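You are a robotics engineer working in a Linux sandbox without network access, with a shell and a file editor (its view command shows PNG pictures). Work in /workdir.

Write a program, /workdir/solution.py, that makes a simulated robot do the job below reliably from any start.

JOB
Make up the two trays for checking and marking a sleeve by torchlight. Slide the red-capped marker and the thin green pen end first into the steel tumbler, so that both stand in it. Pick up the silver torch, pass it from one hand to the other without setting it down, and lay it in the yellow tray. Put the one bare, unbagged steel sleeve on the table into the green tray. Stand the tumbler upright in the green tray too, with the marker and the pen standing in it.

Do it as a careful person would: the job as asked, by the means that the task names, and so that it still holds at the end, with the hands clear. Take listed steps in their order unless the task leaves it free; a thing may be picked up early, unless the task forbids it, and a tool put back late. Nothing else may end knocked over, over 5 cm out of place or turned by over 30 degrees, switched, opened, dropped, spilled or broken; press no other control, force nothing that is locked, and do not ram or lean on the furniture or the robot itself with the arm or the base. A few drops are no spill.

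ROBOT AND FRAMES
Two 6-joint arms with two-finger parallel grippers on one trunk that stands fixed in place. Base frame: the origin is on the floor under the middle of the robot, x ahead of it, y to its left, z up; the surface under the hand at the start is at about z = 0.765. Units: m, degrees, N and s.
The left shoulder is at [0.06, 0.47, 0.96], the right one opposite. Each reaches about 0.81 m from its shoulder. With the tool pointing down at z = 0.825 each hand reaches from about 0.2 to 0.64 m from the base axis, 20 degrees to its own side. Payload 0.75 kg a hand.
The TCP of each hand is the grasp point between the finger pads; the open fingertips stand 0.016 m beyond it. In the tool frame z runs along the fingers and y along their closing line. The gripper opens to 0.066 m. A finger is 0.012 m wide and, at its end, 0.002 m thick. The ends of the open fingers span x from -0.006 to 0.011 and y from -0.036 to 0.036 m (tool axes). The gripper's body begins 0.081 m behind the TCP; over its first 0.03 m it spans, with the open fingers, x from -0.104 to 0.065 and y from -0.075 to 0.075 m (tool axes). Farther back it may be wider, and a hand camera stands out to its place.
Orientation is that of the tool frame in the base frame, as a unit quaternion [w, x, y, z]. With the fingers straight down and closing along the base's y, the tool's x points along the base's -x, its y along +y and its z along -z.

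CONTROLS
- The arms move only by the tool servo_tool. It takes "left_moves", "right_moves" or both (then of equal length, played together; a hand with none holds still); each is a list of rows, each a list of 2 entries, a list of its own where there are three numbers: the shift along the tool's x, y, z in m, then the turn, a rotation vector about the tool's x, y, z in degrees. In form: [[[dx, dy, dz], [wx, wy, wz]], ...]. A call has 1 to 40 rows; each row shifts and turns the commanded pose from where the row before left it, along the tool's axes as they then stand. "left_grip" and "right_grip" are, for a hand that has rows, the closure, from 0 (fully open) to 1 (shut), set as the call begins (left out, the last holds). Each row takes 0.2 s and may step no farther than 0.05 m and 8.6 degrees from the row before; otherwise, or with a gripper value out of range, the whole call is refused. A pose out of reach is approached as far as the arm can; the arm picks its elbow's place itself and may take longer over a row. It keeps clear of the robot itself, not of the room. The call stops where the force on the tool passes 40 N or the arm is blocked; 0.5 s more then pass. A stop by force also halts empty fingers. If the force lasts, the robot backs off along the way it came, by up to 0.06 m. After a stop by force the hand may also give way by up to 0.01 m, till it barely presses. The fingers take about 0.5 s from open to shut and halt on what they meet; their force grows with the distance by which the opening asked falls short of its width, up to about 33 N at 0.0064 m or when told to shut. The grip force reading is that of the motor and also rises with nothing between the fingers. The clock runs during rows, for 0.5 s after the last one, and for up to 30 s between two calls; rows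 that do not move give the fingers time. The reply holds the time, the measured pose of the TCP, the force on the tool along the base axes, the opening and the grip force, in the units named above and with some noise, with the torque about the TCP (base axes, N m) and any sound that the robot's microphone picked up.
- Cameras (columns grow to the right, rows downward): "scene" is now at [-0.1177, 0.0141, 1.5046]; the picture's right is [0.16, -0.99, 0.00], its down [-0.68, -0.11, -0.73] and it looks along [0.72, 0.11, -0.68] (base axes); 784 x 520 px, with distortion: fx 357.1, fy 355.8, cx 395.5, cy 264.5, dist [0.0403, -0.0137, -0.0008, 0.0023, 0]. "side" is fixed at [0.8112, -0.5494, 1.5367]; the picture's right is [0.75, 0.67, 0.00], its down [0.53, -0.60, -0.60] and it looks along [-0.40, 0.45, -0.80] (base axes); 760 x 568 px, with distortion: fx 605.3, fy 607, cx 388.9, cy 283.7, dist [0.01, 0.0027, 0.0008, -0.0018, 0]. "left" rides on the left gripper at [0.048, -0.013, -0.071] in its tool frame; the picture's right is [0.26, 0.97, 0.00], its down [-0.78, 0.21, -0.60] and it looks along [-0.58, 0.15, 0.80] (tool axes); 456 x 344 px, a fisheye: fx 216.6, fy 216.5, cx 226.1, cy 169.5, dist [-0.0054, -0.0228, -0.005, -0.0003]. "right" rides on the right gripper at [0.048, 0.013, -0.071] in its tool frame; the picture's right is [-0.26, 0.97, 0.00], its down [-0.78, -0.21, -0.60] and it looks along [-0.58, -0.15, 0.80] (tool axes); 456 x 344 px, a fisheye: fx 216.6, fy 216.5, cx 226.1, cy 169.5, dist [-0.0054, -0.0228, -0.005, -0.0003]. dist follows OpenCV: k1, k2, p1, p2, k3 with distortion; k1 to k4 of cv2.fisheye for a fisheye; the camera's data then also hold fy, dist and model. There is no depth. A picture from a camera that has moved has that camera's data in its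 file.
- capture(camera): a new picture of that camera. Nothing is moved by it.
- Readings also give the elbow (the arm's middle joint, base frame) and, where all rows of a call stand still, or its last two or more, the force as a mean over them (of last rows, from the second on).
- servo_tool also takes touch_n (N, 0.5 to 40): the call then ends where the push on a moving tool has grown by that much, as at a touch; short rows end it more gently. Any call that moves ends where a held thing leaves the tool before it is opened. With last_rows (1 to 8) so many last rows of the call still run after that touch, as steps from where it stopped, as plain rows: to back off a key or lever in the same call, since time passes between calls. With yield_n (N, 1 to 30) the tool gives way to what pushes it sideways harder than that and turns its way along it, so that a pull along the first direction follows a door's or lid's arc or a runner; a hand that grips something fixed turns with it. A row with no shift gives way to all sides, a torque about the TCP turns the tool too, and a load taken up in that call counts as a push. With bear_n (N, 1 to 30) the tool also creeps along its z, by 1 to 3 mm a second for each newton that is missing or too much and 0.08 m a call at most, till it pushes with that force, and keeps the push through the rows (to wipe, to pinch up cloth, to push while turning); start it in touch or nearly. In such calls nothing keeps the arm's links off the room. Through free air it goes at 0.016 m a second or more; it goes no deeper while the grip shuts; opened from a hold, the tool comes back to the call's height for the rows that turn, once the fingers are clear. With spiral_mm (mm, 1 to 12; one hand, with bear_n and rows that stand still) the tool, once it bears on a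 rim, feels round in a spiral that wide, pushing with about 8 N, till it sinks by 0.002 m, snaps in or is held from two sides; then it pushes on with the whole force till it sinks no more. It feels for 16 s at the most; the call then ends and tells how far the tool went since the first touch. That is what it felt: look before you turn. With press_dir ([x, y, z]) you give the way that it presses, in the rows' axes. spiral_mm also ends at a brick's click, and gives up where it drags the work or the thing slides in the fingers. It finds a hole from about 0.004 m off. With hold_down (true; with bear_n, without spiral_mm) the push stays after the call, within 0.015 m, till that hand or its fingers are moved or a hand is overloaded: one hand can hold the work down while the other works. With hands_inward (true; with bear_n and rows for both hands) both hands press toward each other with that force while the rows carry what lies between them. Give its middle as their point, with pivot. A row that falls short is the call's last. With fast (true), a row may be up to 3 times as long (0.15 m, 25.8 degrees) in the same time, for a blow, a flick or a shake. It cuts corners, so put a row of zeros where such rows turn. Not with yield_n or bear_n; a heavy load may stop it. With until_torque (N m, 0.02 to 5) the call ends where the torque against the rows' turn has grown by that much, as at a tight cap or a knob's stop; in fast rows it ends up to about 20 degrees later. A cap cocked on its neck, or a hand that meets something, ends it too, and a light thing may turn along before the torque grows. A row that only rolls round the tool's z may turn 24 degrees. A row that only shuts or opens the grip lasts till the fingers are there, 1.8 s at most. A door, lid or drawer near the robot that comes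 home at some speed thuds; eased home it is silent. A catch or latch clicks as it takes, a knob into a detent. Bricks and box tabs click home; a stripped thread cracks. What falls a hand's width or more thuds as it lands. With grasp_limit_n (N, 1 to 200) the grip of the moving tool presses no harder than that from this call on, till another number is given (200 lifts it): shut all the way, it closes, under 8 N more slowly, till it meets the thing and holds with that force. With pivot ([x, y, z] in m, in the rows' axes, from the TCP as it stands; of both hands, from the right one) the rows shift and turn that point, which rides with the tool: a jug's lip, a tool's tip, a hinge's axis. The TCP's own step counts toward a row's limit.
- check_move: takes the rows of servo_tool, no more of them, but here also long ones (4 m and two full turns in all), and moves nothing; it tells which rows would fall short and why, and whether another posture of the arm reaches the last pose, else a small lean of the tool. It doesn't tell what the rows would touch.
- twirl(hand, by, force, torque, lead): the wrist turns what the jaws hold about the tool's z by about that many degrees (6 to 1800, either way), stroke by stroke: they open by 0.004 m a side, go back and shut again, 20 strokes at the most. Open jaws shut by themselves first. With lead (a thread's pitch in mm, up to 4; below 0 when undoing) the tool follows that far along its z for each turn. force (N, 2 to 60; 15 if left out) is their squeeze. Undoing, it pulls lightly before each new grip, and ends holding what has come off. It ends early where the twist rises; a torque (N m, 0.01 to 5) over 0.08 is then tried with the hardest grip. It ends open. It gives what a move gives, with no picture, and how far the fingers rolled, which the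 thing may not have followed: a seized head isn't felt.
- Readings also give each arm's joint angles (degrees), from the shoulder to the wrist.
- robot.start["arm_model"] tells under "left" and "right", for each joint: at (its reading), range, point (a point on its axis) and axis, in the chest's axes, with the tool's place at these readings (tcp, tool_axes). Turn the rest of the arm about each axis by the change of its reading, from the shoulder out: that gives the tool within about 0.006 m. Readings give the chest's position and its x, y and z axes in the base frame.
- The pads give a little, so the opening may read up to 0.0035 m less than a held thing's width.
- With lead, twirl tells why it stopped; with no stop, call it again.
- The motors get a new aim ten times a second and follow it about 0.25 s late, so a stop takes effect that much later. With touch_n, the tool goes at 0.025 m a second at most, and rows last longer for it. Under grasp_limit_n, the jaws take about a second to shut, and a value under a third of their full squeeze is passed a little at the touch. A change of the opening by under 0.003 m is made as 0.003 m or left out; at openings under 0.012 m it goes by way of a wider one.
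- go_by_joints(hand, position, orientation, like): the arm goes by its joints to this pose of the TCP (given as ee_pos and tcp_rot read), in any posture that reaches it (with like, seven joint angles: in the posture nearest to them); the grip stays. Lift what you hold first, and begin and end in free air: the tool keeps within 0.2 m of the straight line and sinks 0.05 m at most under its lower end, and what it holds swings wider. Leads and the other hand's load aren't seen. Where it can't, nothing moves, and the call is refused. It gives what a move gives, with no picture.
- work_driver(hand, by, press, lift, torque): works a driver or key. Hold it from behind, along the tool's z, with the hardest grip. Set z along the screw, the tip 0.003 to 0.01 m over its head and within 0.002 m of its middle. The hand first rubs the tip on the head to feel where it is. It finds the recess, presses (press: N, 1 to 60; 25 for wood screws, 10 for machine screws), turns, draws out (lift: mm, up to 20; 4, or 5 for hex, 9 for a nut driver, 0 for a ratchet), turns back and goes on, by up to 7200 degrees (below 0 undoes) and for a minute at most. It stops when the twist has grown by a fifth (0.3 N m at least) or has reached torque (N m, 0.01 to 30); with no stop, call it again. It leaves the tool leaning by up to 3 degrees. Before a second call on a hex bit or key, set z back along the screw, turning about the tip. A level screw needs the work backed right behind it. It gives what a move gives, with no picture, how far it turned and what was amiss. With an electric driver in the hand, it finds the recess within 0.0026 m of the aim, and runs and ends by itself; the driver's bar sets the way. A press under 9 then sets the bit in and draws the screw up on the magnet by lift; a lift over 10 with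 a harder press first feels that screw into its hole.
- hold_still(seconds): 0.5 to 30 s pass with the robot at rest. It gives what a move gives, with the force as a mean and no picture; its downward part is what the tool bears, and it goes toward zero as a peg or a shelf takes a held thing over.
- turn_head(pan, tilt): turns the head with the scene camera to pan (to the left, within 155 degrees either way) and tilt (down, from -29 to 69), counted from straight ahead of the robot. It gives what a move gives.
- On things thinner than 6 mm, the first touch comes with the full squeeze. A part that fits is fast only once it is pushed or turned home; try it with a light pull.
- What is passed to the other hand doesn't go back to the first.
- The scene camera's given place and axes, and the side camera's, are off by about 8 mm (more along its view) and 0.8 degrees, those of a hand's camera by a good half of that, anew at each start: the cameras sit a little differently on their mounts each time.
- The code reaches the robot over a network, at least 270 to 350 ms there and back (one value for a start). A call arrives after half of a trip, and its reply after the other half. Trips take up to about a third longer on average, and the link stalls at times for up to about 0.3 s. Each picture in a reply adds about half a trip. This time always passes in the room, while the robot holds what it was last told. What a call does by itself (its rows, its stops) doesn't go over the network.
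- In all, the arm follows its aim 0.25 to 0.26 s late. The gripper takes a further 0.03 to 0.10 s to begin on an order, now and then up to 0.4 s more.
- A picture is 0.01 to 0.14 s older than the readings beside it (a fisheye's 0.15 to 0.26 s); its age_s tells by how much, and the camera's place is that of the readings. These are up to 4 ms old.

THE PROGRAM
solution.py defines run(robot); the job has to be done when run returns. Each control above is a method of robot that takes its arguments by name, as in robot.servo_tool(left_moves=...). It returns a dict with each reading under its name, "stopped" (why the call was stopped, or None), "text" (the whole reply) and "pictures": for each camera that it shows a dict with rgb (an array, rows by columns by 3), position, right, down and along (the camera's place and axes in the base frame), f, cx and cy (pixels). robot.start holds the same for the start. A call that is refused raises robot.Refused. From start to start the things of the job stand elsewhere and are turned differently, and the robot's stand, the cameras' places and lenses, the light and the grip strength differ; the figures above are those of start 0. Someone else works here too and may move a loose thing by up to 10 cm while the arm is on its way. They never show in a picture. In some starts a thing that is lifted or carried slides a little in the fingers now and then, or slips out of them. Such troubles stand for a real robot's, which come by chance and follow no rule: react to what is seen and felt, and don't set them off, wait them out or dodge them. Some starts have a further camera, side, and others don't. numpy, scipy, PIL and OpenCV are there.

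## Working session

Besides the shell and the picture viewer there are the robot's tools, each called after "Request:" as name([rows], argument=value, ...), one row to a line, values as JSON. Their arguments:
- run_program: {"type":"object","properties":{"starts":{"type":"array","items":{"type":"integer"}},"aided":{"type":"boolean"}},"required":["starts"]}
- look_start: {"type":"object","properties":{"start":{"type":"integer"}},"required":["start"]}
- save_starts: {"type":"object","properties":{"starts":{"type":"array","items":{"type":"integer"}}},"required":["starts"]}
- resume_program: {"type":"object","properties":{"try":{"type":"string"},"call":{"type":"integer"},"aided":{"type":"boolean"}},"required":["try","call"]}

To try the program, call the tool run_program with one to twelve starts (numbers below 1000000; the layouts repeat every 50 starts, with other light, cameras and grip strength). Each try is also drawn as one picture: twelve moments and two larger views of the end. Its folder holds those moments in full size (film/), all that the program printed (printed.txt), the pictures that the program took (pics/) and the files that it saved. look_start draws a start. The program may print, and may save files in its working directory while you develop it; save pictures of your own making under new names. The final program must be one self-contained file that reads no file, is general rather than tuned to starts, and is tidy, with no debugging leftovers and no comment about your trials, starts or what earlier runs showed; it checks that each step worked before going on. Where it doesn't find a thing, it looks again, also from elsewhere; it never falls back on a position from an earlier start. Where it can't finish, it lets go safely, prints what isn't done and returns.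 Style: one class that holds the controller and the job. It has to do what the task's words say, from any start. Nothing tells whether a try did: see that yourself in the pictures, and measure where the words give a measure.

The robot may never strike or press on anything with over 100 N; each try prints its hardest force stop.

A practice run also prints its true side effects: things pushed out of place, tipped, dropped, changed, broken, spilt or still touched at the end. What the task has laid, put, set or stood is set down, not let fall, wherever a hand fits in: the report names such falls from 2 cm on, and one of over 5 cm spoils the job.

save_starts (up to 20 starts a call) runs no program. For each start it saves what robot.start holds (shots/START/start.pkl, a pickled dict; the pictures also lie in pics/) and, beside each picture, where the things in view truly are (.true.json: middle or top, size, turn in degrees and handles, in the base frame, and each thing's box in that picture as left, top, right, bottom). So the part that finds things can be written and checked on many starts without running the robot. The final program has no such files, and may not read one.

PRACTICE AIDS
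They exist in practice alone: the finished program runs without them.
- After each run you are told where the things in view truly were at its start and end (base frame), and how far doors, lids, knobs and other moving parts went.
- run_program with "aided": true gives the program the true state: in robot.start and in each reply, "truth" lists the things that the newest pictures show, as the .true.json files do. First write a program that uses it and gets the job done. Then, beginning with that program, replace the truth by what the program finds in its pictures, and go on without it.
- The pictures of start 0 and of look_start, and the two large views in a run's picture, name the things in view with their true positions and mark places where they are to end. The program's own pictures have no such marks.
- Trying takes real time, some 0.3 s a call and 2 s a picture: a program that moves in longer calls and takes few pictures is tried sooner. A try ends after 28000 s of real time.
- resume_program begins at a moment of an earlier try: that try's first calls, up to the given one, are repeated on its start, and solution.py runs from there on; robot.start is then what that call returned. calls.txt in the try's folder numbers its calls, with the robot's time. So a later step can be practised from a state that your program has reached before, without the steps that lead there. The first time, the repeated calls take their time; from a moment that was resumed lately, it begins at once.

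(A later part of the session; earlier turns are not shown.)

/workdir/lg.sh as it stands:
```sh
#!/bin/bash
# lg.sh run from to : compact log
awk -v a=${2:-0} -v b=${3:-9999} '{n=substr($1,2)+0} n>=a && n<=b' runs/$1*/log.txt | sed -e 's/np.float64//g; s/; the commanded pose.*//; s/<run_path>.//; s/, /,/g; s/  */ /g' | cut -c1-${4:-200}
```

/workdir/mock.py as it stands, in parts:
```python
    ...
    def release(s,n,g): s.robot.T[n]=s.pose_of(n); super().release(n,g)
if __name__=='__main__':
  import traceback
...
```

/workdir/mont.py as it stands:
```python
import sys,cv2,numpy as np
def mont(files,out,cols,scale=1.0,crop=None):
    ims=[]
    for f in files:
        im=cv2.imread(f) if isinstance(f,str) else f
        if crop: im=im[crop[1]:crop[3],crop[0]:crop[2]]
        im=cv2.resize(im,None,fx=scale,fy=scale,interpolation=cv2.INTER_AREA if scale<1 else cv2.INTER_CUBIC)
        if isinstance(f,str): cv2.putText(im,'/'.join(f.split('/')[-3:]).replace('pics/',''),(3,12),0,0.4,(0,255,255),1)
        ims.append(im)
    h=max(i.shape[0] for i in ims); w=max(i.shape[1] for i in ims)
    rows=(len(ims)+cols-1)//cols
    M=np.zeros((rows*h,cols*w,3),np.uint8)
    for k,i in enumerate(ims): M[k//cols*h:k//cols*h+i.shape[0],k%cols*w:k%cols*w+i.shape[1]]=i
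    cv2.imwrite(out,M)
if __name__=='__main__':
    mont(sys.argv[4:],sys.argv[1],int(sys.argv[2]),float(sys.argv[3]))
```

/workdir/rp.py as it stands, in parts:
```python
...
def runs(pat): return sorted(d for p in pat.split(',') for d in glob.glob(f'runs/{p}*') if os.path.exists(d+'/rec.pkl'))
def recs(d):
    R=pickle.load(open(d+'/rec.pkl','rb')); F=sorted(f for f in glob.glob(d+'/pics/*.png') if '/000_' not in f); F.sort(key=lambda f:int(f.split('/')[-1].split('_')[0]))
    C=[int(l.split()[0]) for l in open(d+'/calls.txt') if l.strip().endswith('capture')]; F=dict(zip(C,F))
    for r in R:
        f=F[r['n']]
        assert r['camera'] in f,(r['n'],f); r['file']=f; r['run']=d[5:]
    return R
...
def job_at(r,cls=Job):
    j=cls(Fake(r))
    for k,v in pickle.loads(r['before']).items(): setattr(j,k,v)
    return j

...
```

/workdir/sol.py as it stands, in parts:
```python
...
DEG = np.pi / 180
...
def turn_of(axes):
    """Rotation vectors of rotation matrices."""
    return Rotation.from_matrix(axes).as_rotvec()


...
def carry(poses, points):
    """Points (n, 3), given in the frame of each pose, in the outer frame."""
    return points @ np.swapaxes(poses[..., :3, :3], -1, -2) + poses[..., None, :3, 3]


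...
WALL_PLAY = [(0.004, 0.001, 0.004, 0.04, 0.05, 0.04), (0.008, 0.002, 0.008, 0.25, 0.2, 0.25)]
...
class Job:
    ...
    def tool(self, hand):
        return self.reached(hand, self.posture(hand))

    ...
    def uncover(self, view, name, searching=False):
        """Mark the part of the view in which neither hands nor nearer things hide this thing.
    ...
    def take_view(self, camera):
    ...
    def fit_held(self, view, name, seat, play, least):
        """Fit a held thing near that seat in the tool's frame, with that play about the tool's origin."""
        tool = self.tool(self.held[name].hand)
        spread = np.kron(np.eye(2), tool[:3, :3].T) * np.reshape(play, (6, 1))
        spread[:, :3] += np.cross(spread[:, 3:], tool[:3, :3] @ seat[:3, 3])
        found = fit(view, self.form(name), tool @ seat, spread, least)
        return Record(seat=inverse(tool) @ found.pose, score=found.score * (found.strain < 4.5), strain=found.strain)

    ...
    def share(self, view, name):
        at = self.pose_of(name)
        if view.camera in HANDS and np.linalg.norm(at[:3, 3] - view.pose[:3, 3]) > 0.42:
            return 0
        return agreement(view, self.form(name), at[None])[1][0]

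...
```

```bash
cd /workdir && cat > ht.py <<'E'
from rp import *
import sys
def cases(pat,name):
    for d in runs(pat):
        for r in recs(d):
            b=pickle.loads(r['before']); h=b['held'].get(name)
            if h and h.hand==r['camera'] and name in r['truth'] and not b['tipped']: yield r
if __name__=='__main__':
  n=0
  for r in cases(sys.argv[1],'tumbler'):
    j=job_at(r); v=j.take_view(r['camera']); j.uncover(v,'tumbler'); h=j.held['tumbler']; T=r['truth']['tumbler']; least=max(.9*j.share(v,'tumbler'),.25)
    out=[];E=[]
    for play in WALL_PLAY:
        f=j.fit_held(v,'tumbler',h.seat,play,least); at=j.tool(h.hand)@f.seat; c=carry(at,np.array([[0,0,.0485]]))[0]
        rot=turn_of(f.seat[:3,:3]@h.seat[:3,:3].T)/DEG; ax=h.seat[:3,2]; rot-=ax*(rot@ax)
        e=np.linalg.norm(c-T['centre'])*1000; E.append((f.score,e))
        out.append(f"{f.score:.2f}/{f.strain:.1f} e{e:.0f} t{np.degrees(np.arccos(at[2,2]))-T['tilt']:+.0f} r{rot.round().astype(int).tolist()}".replace(', ',','))
    n+=1
    if max(e for s,e in E)>10 or E[0][0]<.4: print(r['run'][1:].replace('_start','_'),r['n'],*out,sep='  ')
  print(n)
E
time python ht.py 024,025,026,028
```

```text
24_103  176  0.38/1.4 e7 t-2 r[0,-2,0]  0.33/2.0 e19 t+16 r[4,-19,1]
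24_103  178  0.42/1.4 e5 t-1 r[1,0,0]  0.38/2.0 e19 t+12 r[18,-5,-3]
24_104  158  0.39/3.2 e8 t+3 r[1,-4,1]  0.22/1.3 e16 t+13 r[13,1,8]
24_105  172  0.26/1.4 e8 t+3 r[1,1,1]  0.31/1.8 e7 t+1 r[1,18,4]
24_105  174  0.23/1.4 e9 t+16 r[1,0,1]  0.38/1.6 e6 t+3 r[3,15,4]
24_105  199  0.39/1.4 e5 t-1 r[-1,0,0]  0.14/1.0 e14 t+6 r[-7,3,0]
24_106  144  0.69/1.5 e3 t+0 r[1,0,0]  0.53/2.2 e28 t+21 r[5,-20,1]
24_107  216  0.51/1.0 e3 t-1 r[-1,1,0]  0.46/1.7 e17 t+19 r[-22,1,0]
24_107  218  0.48/1.3 e4 t-2 r[-1,0,0]  0.46/2.5 e20 t+20 r[-19,-12,-1]
24_108  128  0.57/2.1 e5 t-0 r[0,-1,0]  0.51/3.9 e27 t+31 r[-2,32,-2]
24_108  130  0.48/2.3 e6 t-1 r[0,0,0]  0.28/3.1 e33 t+30 r[0,32,-4]
25_100  148  0.38/1.2 e2 t-0 r[0,0,0]  0.34/2.6 e30 t+24 r[1,-25,3]
25_100  150  0.52/1.3 e3 t+0 r[0,0,0]  0.33/2.7 e34 t+22 r[4,-24,2]
25_100  152  0.37/1.1 e4 t-0 r[0,1,0]  0.41/2.8 e33 t+27 r[-1,-26,3]
25_100  158  0.52/1.1 e4 t-0 r[0,0,0]  0.48/2.2 e23 t-1 r[8,-19,1]
25_112  131  0.52/2.8 e8 t-0 r[2,0,-1]  0.55/2.2 e12 t-14 r[5,13,-3]
25_114  162  0.63/2.6 e9 t+1 r[-1,1,1]  0.63/1.5 e11 t+0 r[0,-1,1]
25_115  139  0.34/1.8 e4 t+2 r[-2,0,1]  0.55/2.3 e13 t+18 r[-3,18,0]
25_115  154  0.52/2.9 e11 t-0 r[-1,2,0]  0.44/1.1 e7 t-1 r[0,-1,0]
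25_115  159  0.39/1.9 e6 t+1 r[-1,-1,1]  0.68/2.4 e22 t+0 r[-1,-2,1]
25_116  153  0.39/2.3 e5 t+1 r[-2,1,1]  0.55/2.3 e15 t+16 r[-4,17,1]
25_116  156  0.64/2.7 e5 t-0 r[-1,-3,1]  0.35/2.1 e12 t+3 r[-2,7,1]
25_116  158  0.42/3.3 e15 t+2 r[-2,1,2]  0.41/1.4 e11 t-0 r[0,-2,1]
25_116  162  0.36/2.6 e11 t-4 r[-2,1,2]  0.23/1.6 e11 t-0 r[-5,1,5]
25_120  162  0.65/3.0 e4 t+6 r[-4,5,3]  0.68/1.7 e11 t+2 r[-2,1,2]
25_120  184  0.68/1.7 e4 t-1 r[-1,0,0]  0.43/2.9 e26 t+23 r[-7,-24,-3]
25_120  186  0.78/1.8 e4 t-1 r[-1,0,0]  0.68/3.6 e28 t+22 r[-19,-14,-1]
25_120  188  0.44/1.1 e1 t-0 r[0,0,0]  0.49/2.3 e27 t+22 r[-31,-3,0]
25_79  157  0.38/3.1 e8 t-1 r[1,-2,1]  0.44/1.7 e3 t-1 r[-1,-1,-1]
26_120  167  0.66/2.4 e1 t+1 r[0,-1,-1]  0.67/2.2 e15 t+17 r[4,16,-1]
26_120  170  0.69/3.2 e12 t+1 r[1,1,-1]  0.72/2.3 e14 t+16 r[4,16,-2]
26_121  209  0.55/2.4 e4 t-1 r[1,-4,0]  0.43/3.6 e45 t+35 r[-8,38,0]
26_121  308  0.29/1.3 e5 t-0 r[-2,0,1]  0.27/1.7 e16 t+6 r[0,8,-1]
26_121  324  0.44/2.5 e4 t+0 r[-1,1,0]  0.45/1.8 e13 t+4 r[-1,5,0]
26_121  326  0.49/2.5 e4 t+0 r[-1,1,0]  0.41/3.4 e38 t+37 r[-9,36,1]
26_122  140  0.39/2.5 e3 t-0 r[0,-1,1]  0.33/0.8 e8 t+5 r[-1,6,0]
26_122  143  0.36/2.0 e7 t+0 r[-1,0,1]  0.53/2.2 e14 t+15 r[-4,15,1]
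26_122  145  0.54/2.6 e5 t+0 r[-1,-2,1]  0.48/2.1 e16 t+10 r[-4,16,1]
26_122  149  0.55/2.5 e5 t+1 r[-1,-2,1]  0.55/2.1 e16 t+19 r[-3,16,1]
26_124  134  0.34/1.9 e4 t-0 r[-1,0,1]  0.37/1.0 e8 t-0 r[-1,-2,1]
26_124  136  0.46/2.1 e7 t-0 r[-1,-2,1]  0.54/2.7 e17 t+20 r[-5,21,2]
26_126  136  0.40/3.0 e5 t+1 r[-1,1,0]  0.32/1.2 e10 t+6 r[-2,5,1]
26_127  141  0.28/1.9 e5 t+1 r[0,-2,0]  0.30/0.7 e7 t-1 r[-1,0,0]
26_127  143  0.29/1.0 e4 t-1 r[-1,0,0]  0.33/0.6 e3 t-3 r[-1,-2,-1]
26_128  209  0.40/2.1 e2 t-0 r[-1,1,0]  0.25/0.8 e6 t+1 r[-1,0,1]
26_128  211  0.45/2.2 e2 t-0 r[0,0,0]  0.42/2.9 e26 t+5 r[1,5,-1]
26_79  143  0.34/2.7 e9 t-0 r[0,-2,0]  0.46/1.4 e8 t+2 r[-2,-1,-2]
28_131  154  0.61/1.8 e16 t-15 r[2,-1,1]  0.67/0.8 e18 t-12 r[4,-2,2]
28_131  156  0.57/1.4 e22 t-16 r[1,-3,1]  0.75/1.7 e4 t-0 r[0,17,-2]
28_132  171  0.76/3.2 e9 t+1 r[0,-2,-1]  0.61/1.3 e11 t+4 r[2,5,-1]
28_132  174  0.84/3.4 e9 t+1 r[0,-2,-1]  0.69/1.9 e11 t-0 r[0,-1,0]
28_133  250  0.44/4.2 e14 t-7 r[1,-8,-2]  0.36/4.2 e51 t+30 r[-37,-18,20]
28_133  266  0.00/4.7 e12 t-4 r[0,-12,-1]  0.60/2.1 e4 t+1 r[-1,-17,-1]
28_133  268  0.00/5.5 e8 t-2 r[0,-15,-2]  0.74/2.1 e4 t+1 r[-1,-17,-1]
28_133  270  0.36/3.9 e12 t+7 r[2,-9,-2]  0.69/2.1 e4 t+0 r[-1,-17,-2]
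28_133  274  0.00/4.9 e8 t+4 r[1,-13,-2]  0.70/2.1 e5 t+0 r[-1,-17,-2]
28_133  278  0.31/2.8 e16 t+11 r[3,-5,-2]  0.65/2.3 e5 t+0 r[-1,-20,-2]
28_134  164  0.41/3.7 e13 t+7 r[-7,-5,-2]  0.40/1.1 e14 t+13 r[-12,-6,-3]
28_134  166  0.33/1.7 e4 t-1 r[0,-1,0]  0.36/0.7 e12 t+6 r[-7,-2,-2]
28_134  168  0.32/2.2 e11 t+2 r[-3,-2,-1]  0.39/0.9 e11 t+11 r[-12,-2,-2]
28_137  137  0.40/4.0 e15 t-2 r[2,-3,-3]  0.55/2.3 e19 t+8 r[6,13,-4]
28_138  202  0.48/2.1 e11 t+0 r[1,0,1]  0.54/1.2 e11 t-0 r[1,0,1]
28_138  204  0.52/2.3 e14 t-0 r[2,1,2]  0.56/1.1 e14 t+1 r[2,3,2]
28_138  206  0.40/1.9 e8 t+8 r[1,3,1]  0.39/1.4 e11 t-0 r[0,11,1]
28_151  142  0.44/1.6 e6 t+0 r[0,0,0]  0.33/3.2 e34 t+29 r[15,-25,-3]
28_151  144  0.48/3.9 e7 t+0 r[-2,-8,2]  0.46/2.2 e18 t+16 r[3,-24,2]
28_151  146  0.51/3.9 e6 t-0 r[-2,-8,2]  0.36/1.8 e15 t+12 r[5,-19,0]
28_152  184  0.59/2.2 e11 t-2 r[-1,-1,0]  0.74/2.5 e4 t+0 r[1,0,-1]
163
real	0m59.644s
user	0m59.720s
sys	0m0.748s
```

```bash
cd /workdir && grep -n "=====\|RECOVER" runs/028_start133/log.txt | cut -c1-90 | tr '\n' ';' | sed 's/RECOVER//g; s/  */ /g'; echo; n=$(grep -m1 "left the tool" runs/028_start133/log.txt | sed 's/\].*//; s/\[//'); ./lg.sh 028_start133 $((n-12)) $((n+12)) 165 | grep -v "yellow tray \|sleeve \|torch \|travel.*1.06\|grip.*0.066 ->\|green tray ok"
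```

```text
9:[4] ===== marker 45 19 9.8;90:[42] the left hand was stopped in row 14 (left hand): the held thing left the t;130:[59] the left hand closed to 0.025 m on the marker;163:[76] the left hand closed to 0.026 m on the marker;196:[93] the left hand closed to 0.026 m on the marker;230:[110] the left hand closed to 0.028 m on the marker;294:[142] ===== pen 956 52 394.4;363:[172] ===== torch 1125 59 469.5;455:[212] ===== sleeve 1316 69 563.3;525:[238] ===== tumbler 1379 77 613.6;560:[250] the tumbler does not sit in the left hand as planned;688:[298] the tumbler is not where it was;719:[306] the tumbler is not where it was;750:[315] the tumbler is not where it was;781:[324] the tumbler is not where it was;826:[335] the tumbler is not where it was;958:[379] ===== marker 2142 159 956.9;1028:[403] ===== pen 2304 175 1014.3;
[30] LOOK left ('marker',) d [0.1,-1.9,-0.7] e [-0.8,-1.4,0.5]
[30] marker ok [(0.81,1.0,1.5)] est-true [4.1,-1.2,0.0] tilt 0
[30] pen ok [(0.52,1.0,0.5)] est-true [5.2,-1.0,0.0] tilt 0
[30] plan_pick left marker tumbler (2.41,'gap',0.044,'z',[0.27,-0.15,-0.95],'x',[0.83,-0.47,0.31])
[31] travel left [0.36,0.009,0.844] err [-3.4,-2.0,1.6] [-0.2,-0.5,-0.1] q [-60.0,36.0,79.0,11.0,50.0,144.0] F [-5.1,7.2,3.3] w 0.066 0.0
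[32] LOOK left ('marker',) d [1.8,-0.8,-0.4] e [-1.5,-0.8,0.6]
[32] marker ok [(0.72,1.0,1.5)] est-true [3.4,-1.4,0.0] tilt 0
[32] pen ok [(0.54,1.0,1.1)] est-true [4.8,-1.1,0.0] tilt 0
[32] plan_pick left marker tumbler (2.34,'gap',0.044,'z',[0.27,-0.15,-0.95],'x',[0.82,-0.48,0.31])
[33] grip left 0.044 -> 0.044 0.1 F [-2.9,3.9,3.1]
[34] travel left [0.318,0.01,0.849] err [2.6,0.7,-1.9] [0.4,0.2,0.2] q [-64.0,33.0,84.0,13.0,50.0,139.0] F [9.4,-18.5,-4.0] w 0.044 0.0
[35] slide left [0.327,0.005,0.815] err [-1.0,0.5,1.6] [0.1,0.2,0.0] q [-64.0,37.0,83.0,13.0,47.0,139.0] F [-7.3,14.9,2.9] w 0.044 0.1
[36] slide left [0.338,-0.001,0.779] err [1.1,0.7,0.8] [-0.3,-0.0,-0.0] q [-63.0,43.0,81.0,14.0,43.0,139.0] F [-7.9,12.8,6.4] w 0.044 0.6
[37] pressed left [0.337,-0.001,0.782] err [3.0,-1.6,-2.3] [-0.6,-0.1,0.0] q [-63.0,43.0,81.0,14.0,43.0,139.0] F [-7.9,14.5,3.2] w 0.044 0.1
[38] grip left 0 -> 0.0188 26.0 F [-5.6,8.3,4.1]
[39] LOOK left () d [2.9,-0.4,0.2] e [-1.6,-0.2,0.8]
[39] marker ok [(0.85,0.51,1.9),(0.84,0.51,0.9)] est-true [2.0,-0.8,0.1] tilt 4 held [39.3,0.9,19.0] axis [-0.948,-0.008,-0.317]
[39] pen ok [(0.43,0.47,1.0)] est-true [4.5,-0.9,0.0] tilt 0
[40] slide left [0.342,-0.002,0.83] err [-1.5,2.9,-5.1] [0.5,0.6,0.0] q [-63.0,38.0,80.0,12.0,49.0,141.0] F [-1.1,0.8,-8.8] w 0.0188 25.7
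[41] LOOK left () d [3.0,-0.2,0.1] e [-1.6,-0.2,0.9]
[41] marker ok [(0.77,0.51,2.1),(0.77,0.51,0.9)] est-true [2.3,0.4,-0.3] tilt 4 held [39.1,0.8,18.8] axis [-0.942,-0.007,-0.336]
[41] pen ok [(0.62,0.51,0.3)] est-true [4.5,-0.9,0.0] tilt 0
[42] travel left [0.529,0.314,0.953] err [-128.1,-210.5,-91.0] [44.5,-44.5,-78.6] q [-43.0,30.0,87.0,-13.0,56.0,134.0] F [-2.0,1.6,-0.7] w 0.0 18.6
[42] RECOVER the left hand was stopped in row 14 (left hand): the held thing left the tool
[43] grip left 0.02 -> 0.02 0.1 F [-2.1,1.1,0.0]
[44] slide left [0.401,0.116,0.91] err [-0.9,0.1,-2.9] [0.4,0.2,0.2] q [-42.0,25.0,86.0,-12.0,63.0,133.0] F [1.2,-1.7,-7.9] w 0.02 0.0
[47] LOOK scene ('marker','tumbler') d [-10.2,4.8,6.5] e [-0.3,-0.7,-0.6]
[47] marker MISS [(-0.42,1.0,2.4),(0.4,0.59,0.6),(0.32,0.65,3.4),(0.06,0.57,4.4)] est-true [53.3,53.1,-1.0] tilt 108
[47] tumbler ok [(0.7,1.0,0.6)] est-true [10.4,1.1,-0.5] tilt 0
[47] pen ok [(0.44,1.0,2.3)] est-true [5.2,1.9,0.0] tilt 0
[48] travel left [0.392,0.151,0.96] err [0.3,-0.3,-6.1] [-0.3,1.3,0.3] q [-44.0,23.0,79.0,-1.0,81.0,1.0] F [-11.3,11.5,-1.8] w 0.066 0.2
[49] LOOK left ('marker','marker') d [3.0,0.2,0.8] e [-0.1,-1.2,1.0]
[49] marker ok [(-0.44,1.0,0.0),(0.81,0.71,0.6),(0.26,0.41,0.0),(0.82,0.71,0.1)] est-true [7.2,3.4,-1.0] tilt 108
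[49] pen ok [(0.57,0.52,1.8)] est-true [4.6,1.3,0.0] tilt 0
[49] plan_pick left marker tumbler (7.75,'gap',0.044,'z',[0.3,-0.08,-0.95],'x',[0.92,-0.23,0.31])
[49] plan_pick right marker tumbler None
[49] plan_pick left marker tumbler (7.75,'gap',0.044,'z',[0.3,-0.08,-0.95],'x',[0.92,-0.23,0.31])
[50] travel left [0.34,0.079,0.925] err [1.2,-1.1,-0.3] [-0.1,-0.2,-0.1] q [-60.0,20.0,91.0,15.0,58.0,129.0] F [9.7,-16.0,-0.6] w 0.066 0.0
[51] LOOK left ('marker',) d [1.5,0.5,0.5] e [-0.8,-0.7,0.5]
[51] marker ok [(0.82,1.0,1.0)] est-true [5.7,2.8,-1.0] tilt 108
[51] pen ok [(0.52,0.76,2.5)] est-true [4.5,1.3,0.0] tilt 0
[51] plan_pick left marker tumbler (6.42,'gap',0.044,'z',[0.3,-0.08,-0.95],'x',[0.92,-0.23,0.31])
[52] travel left [0.364,0.072,0.844] err [-1.3,0.5,0.5] [0.0,0.1,-0.1] q [-58.0,30.0,92.0,16.0,47.0,127.0] F [1.7,-4.4,6.2] w 0.066 0.1
[53] LOOK left ('marker',) d [2.6,0.6,-0.3] e [-0.8,-0.7,0.3]
[53] marker ok [(0.74,1.0,1.5)] est-true [5.0,2.4,-1.0] tilt 108
[53] pen ok [(0.54,0.8,2.6)] est-true [4.2,1.1,0.0] tilt 0
[53] plan_pick left marker tumbler (6.17,'gap',0.044,'z',[0.3,-0.08,-0.95],'x',[0.92,-0.24,0.31])
[54] grip left 0.044 -> 0.044 0.1 F [2.3,-1.4,5.3]
```

View /workdir/runs/028_start133/film.png

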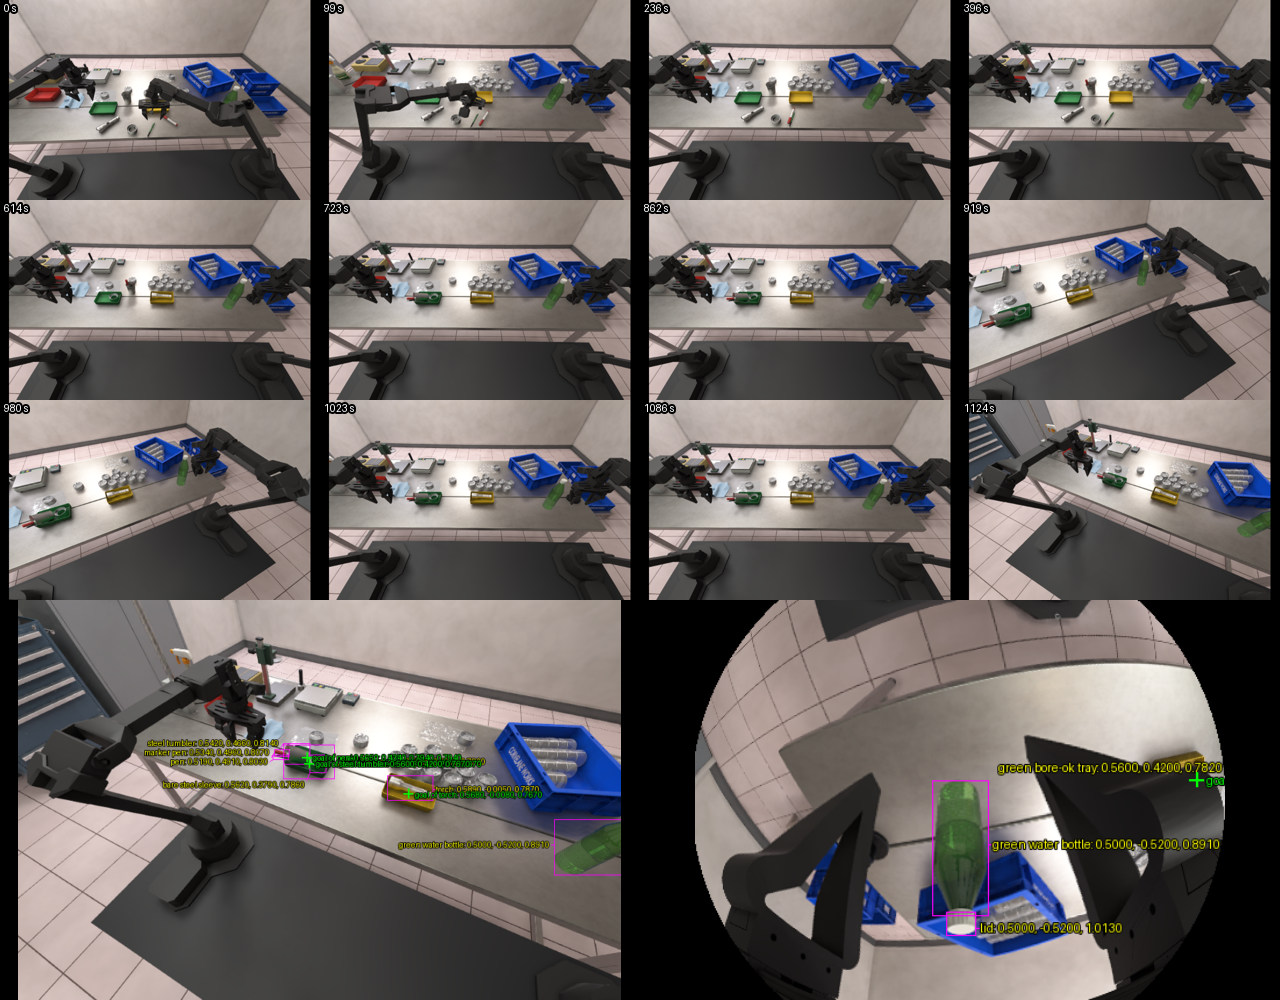

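```bash
cd /workdir && ./lg.sh 028_start133 243 292 175 | grep -v "yellow tray \|sleeve \|torch \|travel.*1.06\|grip.*0.066 ->\|green tray ok\|\] pen \|\] marker \|LOOK" ; python mont.py v/a.png 3 0.55 runs/028_start133/o250_left.jpg runs/028_start133/o266_left.jpg runs/028_start133/o278_left.jpg runs/028_start133/o053_left.jpg $(ls runs/028_start133/o29[0-9]_left.jpg | head -2)
```

```text
[243] tumbler ok [(0.69,0.94,0.8)] est-true [5.0,1.9,-0.5] tilt 0
[243] plan_pick left tumbler green tray (5.87,'gap',0.026,'z',[0.53,-0.04,-0.85],'x',[-0.81,0.26,-0.52])
[244] grip left 0.026 -> 0.0256 0.0 F [6.5,-2.4,5.5]
[245] travel left [0.611,0.22,0.911] err [2.2,-0.5,3.5] [-0.3,-0.2,0.1] q [-29.0,35.0,72.0,17.0,45.0,-20.0] F [5.5,-1.9,5.9] w 0.0256 0.1
[246] slide left [0.629,0.219,0.881] err [-2.3,0.4,-1.8] [0.1,0.2,0.0] q [-28.0,40.0,70.0,18.0,43.0,-20.0] F [-18.1,8.3,1.1] w 0.0256 0.0
[247] slide left [0.648,0.217,0.852] err [-0.2,-2.3,1.3] [0.0,-0.2,-0.3] q [-27.0,46.0,64.0,18.0,42.0,-19.0] F [-20.4,9.5,2.9] w 0.0256 0.2
[248] pressed left [0.648,0.217,0.852] err [0.2,-2.5,1.1] [0.0,-0.2,-0.3] q [-27.0,46.0,64.0,17.0,42.0,-19.0] F [-16.3,9.7,1.6] w 0.0256 0.1
[249] grip left 0 -> 0.0032 25.8 F [5.2,-2.3,3.7]
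[250] tumbler ok [(0.44,0.61,4.2),(0.36,0.56,4.2)] est-true [7.4,1.4,-12.3] tilt 16 held [36.2,20.8,92.7] axis [-0.387,0.139,-0.912]
[250] RECOVER the tumbler does not sit in the left hand as planned
[251] grip left 0.023 -> 0.0232 0.1 F [3.9,-2.8,0.2]
[252] slide left [0.621,0.216,0.896] err [-1.5,1.6,-5.6] [0.2,0.8,-0.2] q [-29.0,38.0,71.0,18.0,43.0,-20.0] F [21.0,-10.4,-4.9] w 0.0232 0.0
[255] tumbler ok [(0.65,1.0,1.8)] est-true [4.7,2.6,-0.5] tilt 0
[255] plan_pick left tumbler green tray (5.47,'gap',0.026,'z',[0.49,-0.19,-0.85],'x',[-0.7,0.48,-0.52])
[255] plan_pick right tumbler green tray None
[255] plan_pick left tumbler green tray (5.47,'gap',0.026,'z',[0.49,-0.19,-0.85],'x',[-0.7,0.48,-0.52])
[256] travel left [0.596,0.234,0.979] err [-0.2,4.8,-12.7] [0.2,1.6,0.1] q [-24.0,27.0,75.0,1.0,49.0,10.0] F [-17.6,8.2,-1.3] w 0.066 0.0
[257] tumbler ok [(0.72,1.0,0.9)] est-true [5.8,3.5,-0.5] tilt 0
[257] plan_pick left tumbler green tray (4.79,'gap',0.026,'z',[0.49,-0.19,-0.85],'x',[-0.7,0.48,-0.52])
[258] travel left [0.639,0.219,0.947] err [-0.3,-0.5,-1.7] [0.1,0.1,-0.1] q [-24.0,38.0,61.0,1.0,51.0,10.0] F [-21.3,9.9,-4.2] w 0.066 0.0
[259] tumbler ok [(0.63,0.96,0.8)] est-true [5.6,3.3,-0.5] tilt 0
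[259] plan_pick left tumbler green tray (5.13,'gap',0.026,'z',[0.49,-0.19,-0.85],'x',[-0.7,0.48,-0.52])
[260] grip left 0.026 -> 0.026 0.1 F [4.8,-1.9,4.8]
[261] travel left [0.636,0.219,0.911] err [-1.3,-0.7,0.6] [-0.2,0.1,-0.1] q [-24.0,38.0,67.0,1.0,45.0,9.0] F [3.2,-1.9,6.1] w 0.026 0.1
[262] slide left [0.654,0.213,0.881] err [0.5,0.5,0.2] [0.1,0.1,0.3] q [-24.0,45.0,61.0,2.0,44.0,9.0] F [-22.3,9.8,0.3] w 0.026 0.0
[263] slide left [0.671,0.206,0.852] err [-2.7,0.7,-0.9] [0.2,0.3,-0.2] q [-24.0,51.0,55.0,1.0,44.0,10.0] F [-22.2,9.1,1.8] w 0.026 0.0
[264] pressed left [0.671,0.206,0.852] err [-2.3,0.3,-2.2] [0.2,0.1,-0.4] q [-24.0,51.0,55.0,1.0,44.0,10.0] F [8.7,-5.2,3.5] w 0.026 0.1
[265] grip left 0 -> 0.004 25.7 F [3.2,-2.1,3.9]
[266] tumbler ok [(0.44,0.58,4.7),(0.6,0.55,2.1)] est-true [3.5,2.4,0.4] tilt 16 held [24.2,23.8,78.5] axis [-0.252,0.089,-0.964]
[267] slide left [0.669,0.207,0.9] err [-2.8,0.8,-11.1] [0.3,1.4,0.3] q [-24.0,49.0,51.0,1.0,51.0,10.0] F [-1.4,1.0,-9.8] w 0.0036 26.2
[268] tumbler ok [(0.59,0.58,5.5),(0.74,0.55,2.1)] est-true [4.6,2.8,0.8] tilt 15 held [23.9,23.5,78.5] axis [-0.245,0.09,-0.965]
[269] travel left [0.559,0.516,0.904] err [1.7,-0.2,7.0] [-0.5,-1.4,0.2] q [6.0,22.0,90.0,-3.0,53.0,29.0] F [-0.1,0.3,4.5] w 0.0036 26.0
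[270] tumbler ok [(0.36,0.61,3.9),(0.69,0.55,2.1)] est-true [3.6,2.6,0.8] tilt 1 held [23.8,23.3,78.6] axis [-0.244,0.092,-0.966]
[271] travel left [0.552,0.44,0.904] err [-0.4,-0.0,-1.5] [0.0,0.3,-0.1] q [-2.0,22.0,92.0,-5.0,53.0,37.0] F [20.4,-0.5,-2.5] w 0.0036 25.6
[272] GONE? green tray False 0.44 [(0.3,3.3),(0.53,3.1),(0.91,0.9)] seat moved [52.9,-34.8,2.5] [35.1,32.6,17.1]
[273] travel left [0.592,0.56,0.944] err [-0.3,-1.1,2.3] [-0.1,-0.2,-0.2] q [12.0,28.0,73.0,-8.0,67.0,52.0] F [3.6,1.7,5.3] w 0.0036 25.8
[274] tumbler ok [(0.51,0.58,4.9),(0.7,0.56,2.1)] est-true [2.8,3.3,2.3] tilt 0 held [23.6,23.4,78.7] axis [-0.241,0.09,-0.966]
[275] travel left [0.546,0.445,0.904] err [1.1,1.8,-1.0] [0.2,-0.0,0.1] q [0.0,22.0,92.0,-10.0,54.0,57.0] F [16.4,0.4,-3.2] w 0.0036 26.2
[276] GONE? green tray False 0.3 [(0.26,2.7),(0.59,3.0),(0.89,0.6)] seat moved [57.2,-36.0,-1.4] [32.8,35.3,9.7]
[277] travel left [0.626,0.565,0.904] err [0.0,-1.7,-0.4] [0.2,-0.2,-0.2] q [13.0,40.0,61.0,-11.0,69.0,68.0] F [-2.4,-1.3,3.9] w 0.0036 26.2
[278] tumbler ok [(0.31,0.64,2.8),(0.65,0.55,2.3)] est-true [-5.1,12.5,-9.8] tilt 2 held [45.2,17.3,83.6] axis [-0.437,0.17,-0.883]
[279] travel left [0.534,0.472,0.915] err [0.7,2.0,1.1] [-0.0,-0.0,0.2] q [12.0,28.0,82.0,-29.0,77.0,130.0] F [2.9,1.7,5.1] w 0.0036 26.3
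[280] GONE? green tray False 0.16 [(0.2,2.8),(0.58,3.3)] seat moved [17.5,-42.4,3.3] [39.2,10.8,12.5]
[281] slide left [0.523,0.481,0.912] err [-0.4,-0.2,0.7] [0.4,0.2,-0.3] q [21.0,18.0,116.0,-80.0,54.0,166.0] F [13.1,5.2,-6.7] w 0.0036 25.9
[282] slide left [0.523,0.481,0.866] err [-0.6,-0.1,0.5] [-0.4,0.6,0.2] q [21.0,25.0,117.0,-86.0,53.0,175.0] F [-2.6,-0.6,3.7] w 0.0036 25.8
[283] pressed left [0.523,0.481,0.869] err [-0.3,0.0,-3.9] [-0.6,0.6,0.4] q [21.0,26.0,117.0,-87.0,53.0,175.0] F [0.4,-0.5,3.8] w 0.0036 26.2
[284] grip left 0.026 -> 0.0256 0.4 F [-2.4,-2.1,-0.1]
[285] slide left [0.48,0.524,0.901] err [0.8,-0.6,2.7] [0.0,-0.7,-0.1] q [30.0,17.0,121.0,-78.0,60.0,172.0] F [12.5,5.1,-7.2] w 0.0256 0.0
[288] tumbler MISS [(0.15,0.93,1.6),(0.49,0.57,1.1),(0.45,0.89,0.8),(0.43,0.53,0.5)] est-true [23.5,-0.2,3.5] tilt 64
[289] travel left [0.505,0.466,0.96] err [0.3,2.8,-8.5] [-0.0,0.8,0.4] q [-0.0,19.0,84.0,-0.0,78.0,2.0] F [-16.6,0.2,-1.7] w 0.0656 0.0
[290] tumbler MISS [(0.23,1.0,2.0),(0.21,0.85,0.4),(0.19,0.94,0.7),(0.17,0.73,0.8)] est-true [23.5,-0.2,3.5] tilt 64
[291] travel left [0.585,0.386,0.96] err [-1.4,-3.9,-2.5] [0.0,0.7,-0.4] q [-10.0,38.0,53.0,-0.0,91.0,-7.0] F [-25.6,4.8,-5.3] w 0.0656 0.0
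[292] tumbler MISS [(0.26,1.0,2.5),(0.3,0.76,0.3),(0.28,0.5,0.7),(0.21,0.57,0.6)] est-true [23.5,-0.2,3.5] tilt 64
```

```bash
cd /workdir && n=$(grep -m1 "finds no way" runs/028_start139/log.txt | sed 's/\].*//; s/\[//'); ./lg.sh 028_start139 $((n-12)) $((n+45)) 170 | grep -v "yellow tray \(ok\|MISS\)\|sleeve \|tumbler \|travel.*1.06\|grip.*0.066 ->\|green tray \|\] pen \|\] marker \|LOOK" | sed 's/ err \[[^]]*\] \[[^]]*\]//; s/; *the comm.*//' | cut -c1-165 | head -48
```

```text
[74] grip right 0.042 -> 0.042 0.2 F [2.3,-1.6,4.8]
[75] travel right [0.301,-0.053,0.862] q [65.0,25.0,131.0,-155.0,48.0,-120.0] F [1.6,4.3,5.7] w 0.042 0.1
[76] slide right [0.322,-0.028,0.849] q [63.0,30.0,124.0,-156.0,45.0,-120.0] F [-6.9,-9.9,5.9] w 0.042 0.1
[77] slide right [0.344,-0.004,0.837] q [62.0,35.0,116.0,-157.0,43.0,-120.0] F [-7.4,-11.3,6.8] w 0.042 0.0
[78] pressed right [0.344,-0.004,0.837] q [62.0,35.0,116.0,-158.0,43.0,-120.0] F [-4.9,-9.6,6.6] w 0.042 0.1
[79] grip right 0 -> 0.0269 19.8 F [-5.5,-8.3,4.0]
[81] slide left [0.376,0.053,0.879] q [-41.0,25.0,105.0,-73.0,36.0,17.0] F [10.1,-11.3,-7.8] w 0.066 0.1
[83] torch ok [(0.68,0.59,1.8),(0.7,0.67,1.6)] est-true [0.1,-7.1,0.8] tilt 64 held [-15.4,-0.3,7.2] axis [-0.793,-0.006,0.609]
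[85] travel right [0.626,-0.126,0.894] q [18.0,49.0,63.0,69.0,49.0,-116.0] F [-22.2,-8.0,1.8] w 0.0265 20.3
[86] torch ok [(0.5,0.52,1.7),(0.55,0.5,0.9)] est-true [4.7,2.5,-0.1] tilt 141 held [-11.3,0.4,11.7] axis [-0.718,-0.009,0.696]
[86] RECOVER the right hand finds no way to set the torch down
[87] slide right [0.627,-0.131,0.943] q [18.0,46.0,60.0,63.0,52.0,-108.0] F [-2.5,-1.1,-12.0] w 0.0265 19.8
[89] RECOVER the right hand finds no way to set the torch down
[90] RECOVER the right hand finds no way to set the torch down
[92] travel right [0.454,-0.45,0.9] q [2.0,15.0,103.0,3.0,64.0,2.0] F [-15.3,-2.0,-1.2] w 0.0265 20.0
[93] slide right [0.454,-0.45,0.85] q [2.0,19.0,106.0,2.0,56.0,3.0] F [2.8,0.0,5.9] w 0.0265 19.8
[94] slide right [0.447,-0.45,0.845] q [2.0,19.0,109.0,3.0,54.0,3.0] F [15.6,1.9,-4.9] w 0.0265 20.4
[95] slide right [0.431,-0.45,0.83] q [2.0,18.0,113.0,3.0,50.0,3.0] F [15.4,-0.8,-4.5] w 0.0265 19.4
[96] slide right [0.417,-0.45,0.808] q [2.0,19.0,117.0,2.0,45.0,3.0] F [4.7,-0.8,6.5] w 0.0264 20.2
[97] slide right [0.409,-0.45,0.778] q [2.0,21.0,120.0,3.0,40.0,3.0] F [2.5,-1.5,20.3] w 0.026 20.0
[98] pressed right [0.409,-0.45,0.781] q [2.0,21.0,120.0,3.0,39.0,3.0] F [4.0,-1.3,9.7] w 0.0259 20.2
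[99] grip right 0.042 -> 0.0419 0.0 F [4.0,0.1,5.7]
[100] slide right [0.41,-0.45,0.854] q [2.0,11.0,117.0,3.0,52.0,4.0] F [-2.0,0.0,-9.7] w 0.0419 0.0
[103] torch MISS [(0.25,1.0,2.5),(0.19,1.0,1.4),(0.18,1.0,2.1),(0.09,1.0,1.7)] est-true [-0.1,3.7,1.7] tilt 108
[104] travel right [0.363,-0.453,0.96] q [2.0,-6.0,117.0,3.0,72.0,-0.0] F [2.2,-0.7,6.6] w 0.0659 0.1
[105] torch ok [(0.31,1.0,1.8)] est-true [2.8,-0.4,1.7] tilt 108
[105] plan_pick right torch yellow tray (5.12,'gap',0.04,'z',[-0.41,-0.14,-0.9],'x',[-0.91,0.1,0.4])
[105] plan_pick right torch yellow tray (5.12,'gap',0.04,'z',[-0.41,-0.14,-0.9],'x',[-0.91,0.1,0.4])
[106] travel right [0.505,-0.432,0.92] q [6.0,37.0,60.0,-4.0,106.0,13.0] F [-20.8,-1.8,22.3] w 0.0659 0.1
[107] torch ok [(0.34,0.9,0.5)] est-true [2.9,-1.7,1.7] tilt 108
[107] plan_pick right torch yellow tray (4.95,'gap',0.04,'z',[-0.41,-0.14,-0.9],'x',[-0.91,0.1,0.4])
[108] travel right [0.43,-0.446,0.844] q [6.0,36.0,61.0,-5.0,105.0,14.0] F [-23.0,-3.4,-4.7] w 0.0659 0.0
[108] RECOVER the right hand was stopped in row 3 (right hand): the force on the tool passed its limit at 43 N (the readings are from after the stop)
[110] slide right [0.524,-0.428,0.998] q [7.0,42.0,43.0,-5.0,118.0,12.0] F [-30.1,-3.9,-8.6] w 0.0659 0.1
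[112] torch ok [(0.31,1.0,1.6)] est-true [1.7,-7.9,1.7] tilt 108
[112] plan_pick right torch yellow tray (5.33,'gap',0.04,'z',[-0.41,-0.14,-0.9],'x',[-0.91,0.11,0.4])
[112] plan_pick right torch yellow tray (5.33,'gap',0.04,'z',[-0.41,-0.14,-0.9],'x',[-0.91,0.11,0.4])
[113] travel right [0.504,-0.441,0.92] q [5.0,37.0,61.0,-4.0,107.0,12.0] F [-23.4,-0.4,22.9] w 0.0649 0.0
[114] torch ok [(0.32,0.93,0.8)] est-true [2.4,-6.4,1.7] tilt 108
[114] plan_pick right torch yellow tray (5.1,'gap',0.04,'z',[-0.41,-0.14,-0.9],'x',[-0.91,0.1,0.4])
[115] travel right [0.43,-0.451,0.844] q [5.0,35.0,63.0,-4.0,105.0,13.0] F [-22.3,-2.8,-4.2] w 0.0659 0.0
[115] RECOVER the right hand was stopped in row 3 (right hand): the force on the tool passed its limit at 45 N (the readings are from after the stop)
[117] slide right [0.52,-0.436,0.99] q [6.0,41.0,46.0,-4.0,117.0,12.0] F [-28.5,-3.3,-8.2] w 0.0659 0.1
[119] torch ok [(0.29,1.0,0.6)] est-true [3.0,-8.1,1.7] tilt 108
[119] plan_pick right torch yellow tray (5.34,'gap',0.04,'z',[-0.41,0.01,-0.91],'x',[-0.91,0.03,0.41])
[119] plan_pick right torch yellow tray (5.34,'gap',0.04,'z',[-0.41,0.01,-0.91],'x',[-0.91,0.03,0.41])
[120] travel right [0.504,-0.464,0.922] q [-0.0,37.0,61.0,3.0,105.0,3.0] F [-10.4,0.9,4.6] w 0.0659 0.0
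[121] torch ok [(0.3,0.92,1.8)] est-true [7.0,-7.7,1.7] tilt 108
```

```bash
cd /workdir && n=$(grep -m1 "closed to 0.000" runs/028_start150/log.txt | sed 's/\].*//; s/\[//'); ./lg.sh 028_start150 $((n-8)) $((n+14)) 170 | grep "tumbler \|RECOVER\|pressed" | cut -c1-150; grep "tumbler" runs/028_start150/log.txt | grep -c .
```

```text
[125] tumbler ok [(0.53,1.0,1.1)] est-true [2.2,-2.7,-0.5] tilt 0
[125] plan_pick right tumbler middle of the table (8.39,'gap',0.026,'z',[0.52,0.42,-0.74],'x',[-0.47,-0.58,-0.67])
[127] tumbler ok [(0.59,1.0,1.1)] est-true [0.8,-2.1,-0.5] tilt 0
[127] plan_pick right tumbler middle of the table (9.6,'gap',0.026,'z',[0.52,0.42,-0.74],'x',[-0.47,-0.58,-0.67])
[132] pressed right [0.634,-0.066,0.854] err [-17.2,-10.0,-56.3] [-3.0,5.1,-0.6] q [34.0,57.0,54.0,9.0,32.0,-17.0] F [3.2,1.7,4.8] w 0.0259 0.1
[133] RECOVER the right hand closed to 0.000 m on the tumbler
[138] tumbler MISS [(0.2,1.0,4.1),(0.48,1.0,1.0),(0.46,0.93,0.8),(0.31,1.0,1.1)] est-true [-37.1,-14.1,-0.5] tilt 0
[140] tumbler MISS [(0.17,1.0,2.0),(0.19,0.88,0.7),(0.17,1.0,0.2),(0.13,0.47,0.8)] est-true [-37.1,-14.2,-0.5] tilt 0
[142] tumbler MISS [(0.42,1.0,5.2),(0.23,0.99,0.7),(0.15,1.0,1.6),(0.11,1.0,0.7)] est-true [-37.1,-14.1,-0.5] tilt 0
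[144] tumbler ok [(0.28,0.47,0.8),(0.47,1.0,1.8),(0.34,0.87,0.7),(0.47,1.0,0.4)] est-true [-8.2,-448.9,-0.5] tilt 0
[144] plan_pick left tumbler green tray None
[144] plan_pick right tumbler green tray None
[144] plan_pick left tumbler middle of the table None
[144] plan_pick right tumbler middle of the table (3.1,'gap',0.026,'z',[0.37,0.0,-0.93],'x',[-0.89,-0.29,-0.36])
[144] plan_pick right tumbler middle of the table (3.1,'gap',0.026,'z',[0.37,0.0,-0.93],'x',[-0.89,-0.29,-0.36])
[146] tumbler MISS [(0.2,1.0,1.6),(0.2,1.0,0.5),(0.19,0.97,0.5),(0.11,1.0,0.5)] est-true [-9.8,-448.9,-0.5] tilt 0
167
```

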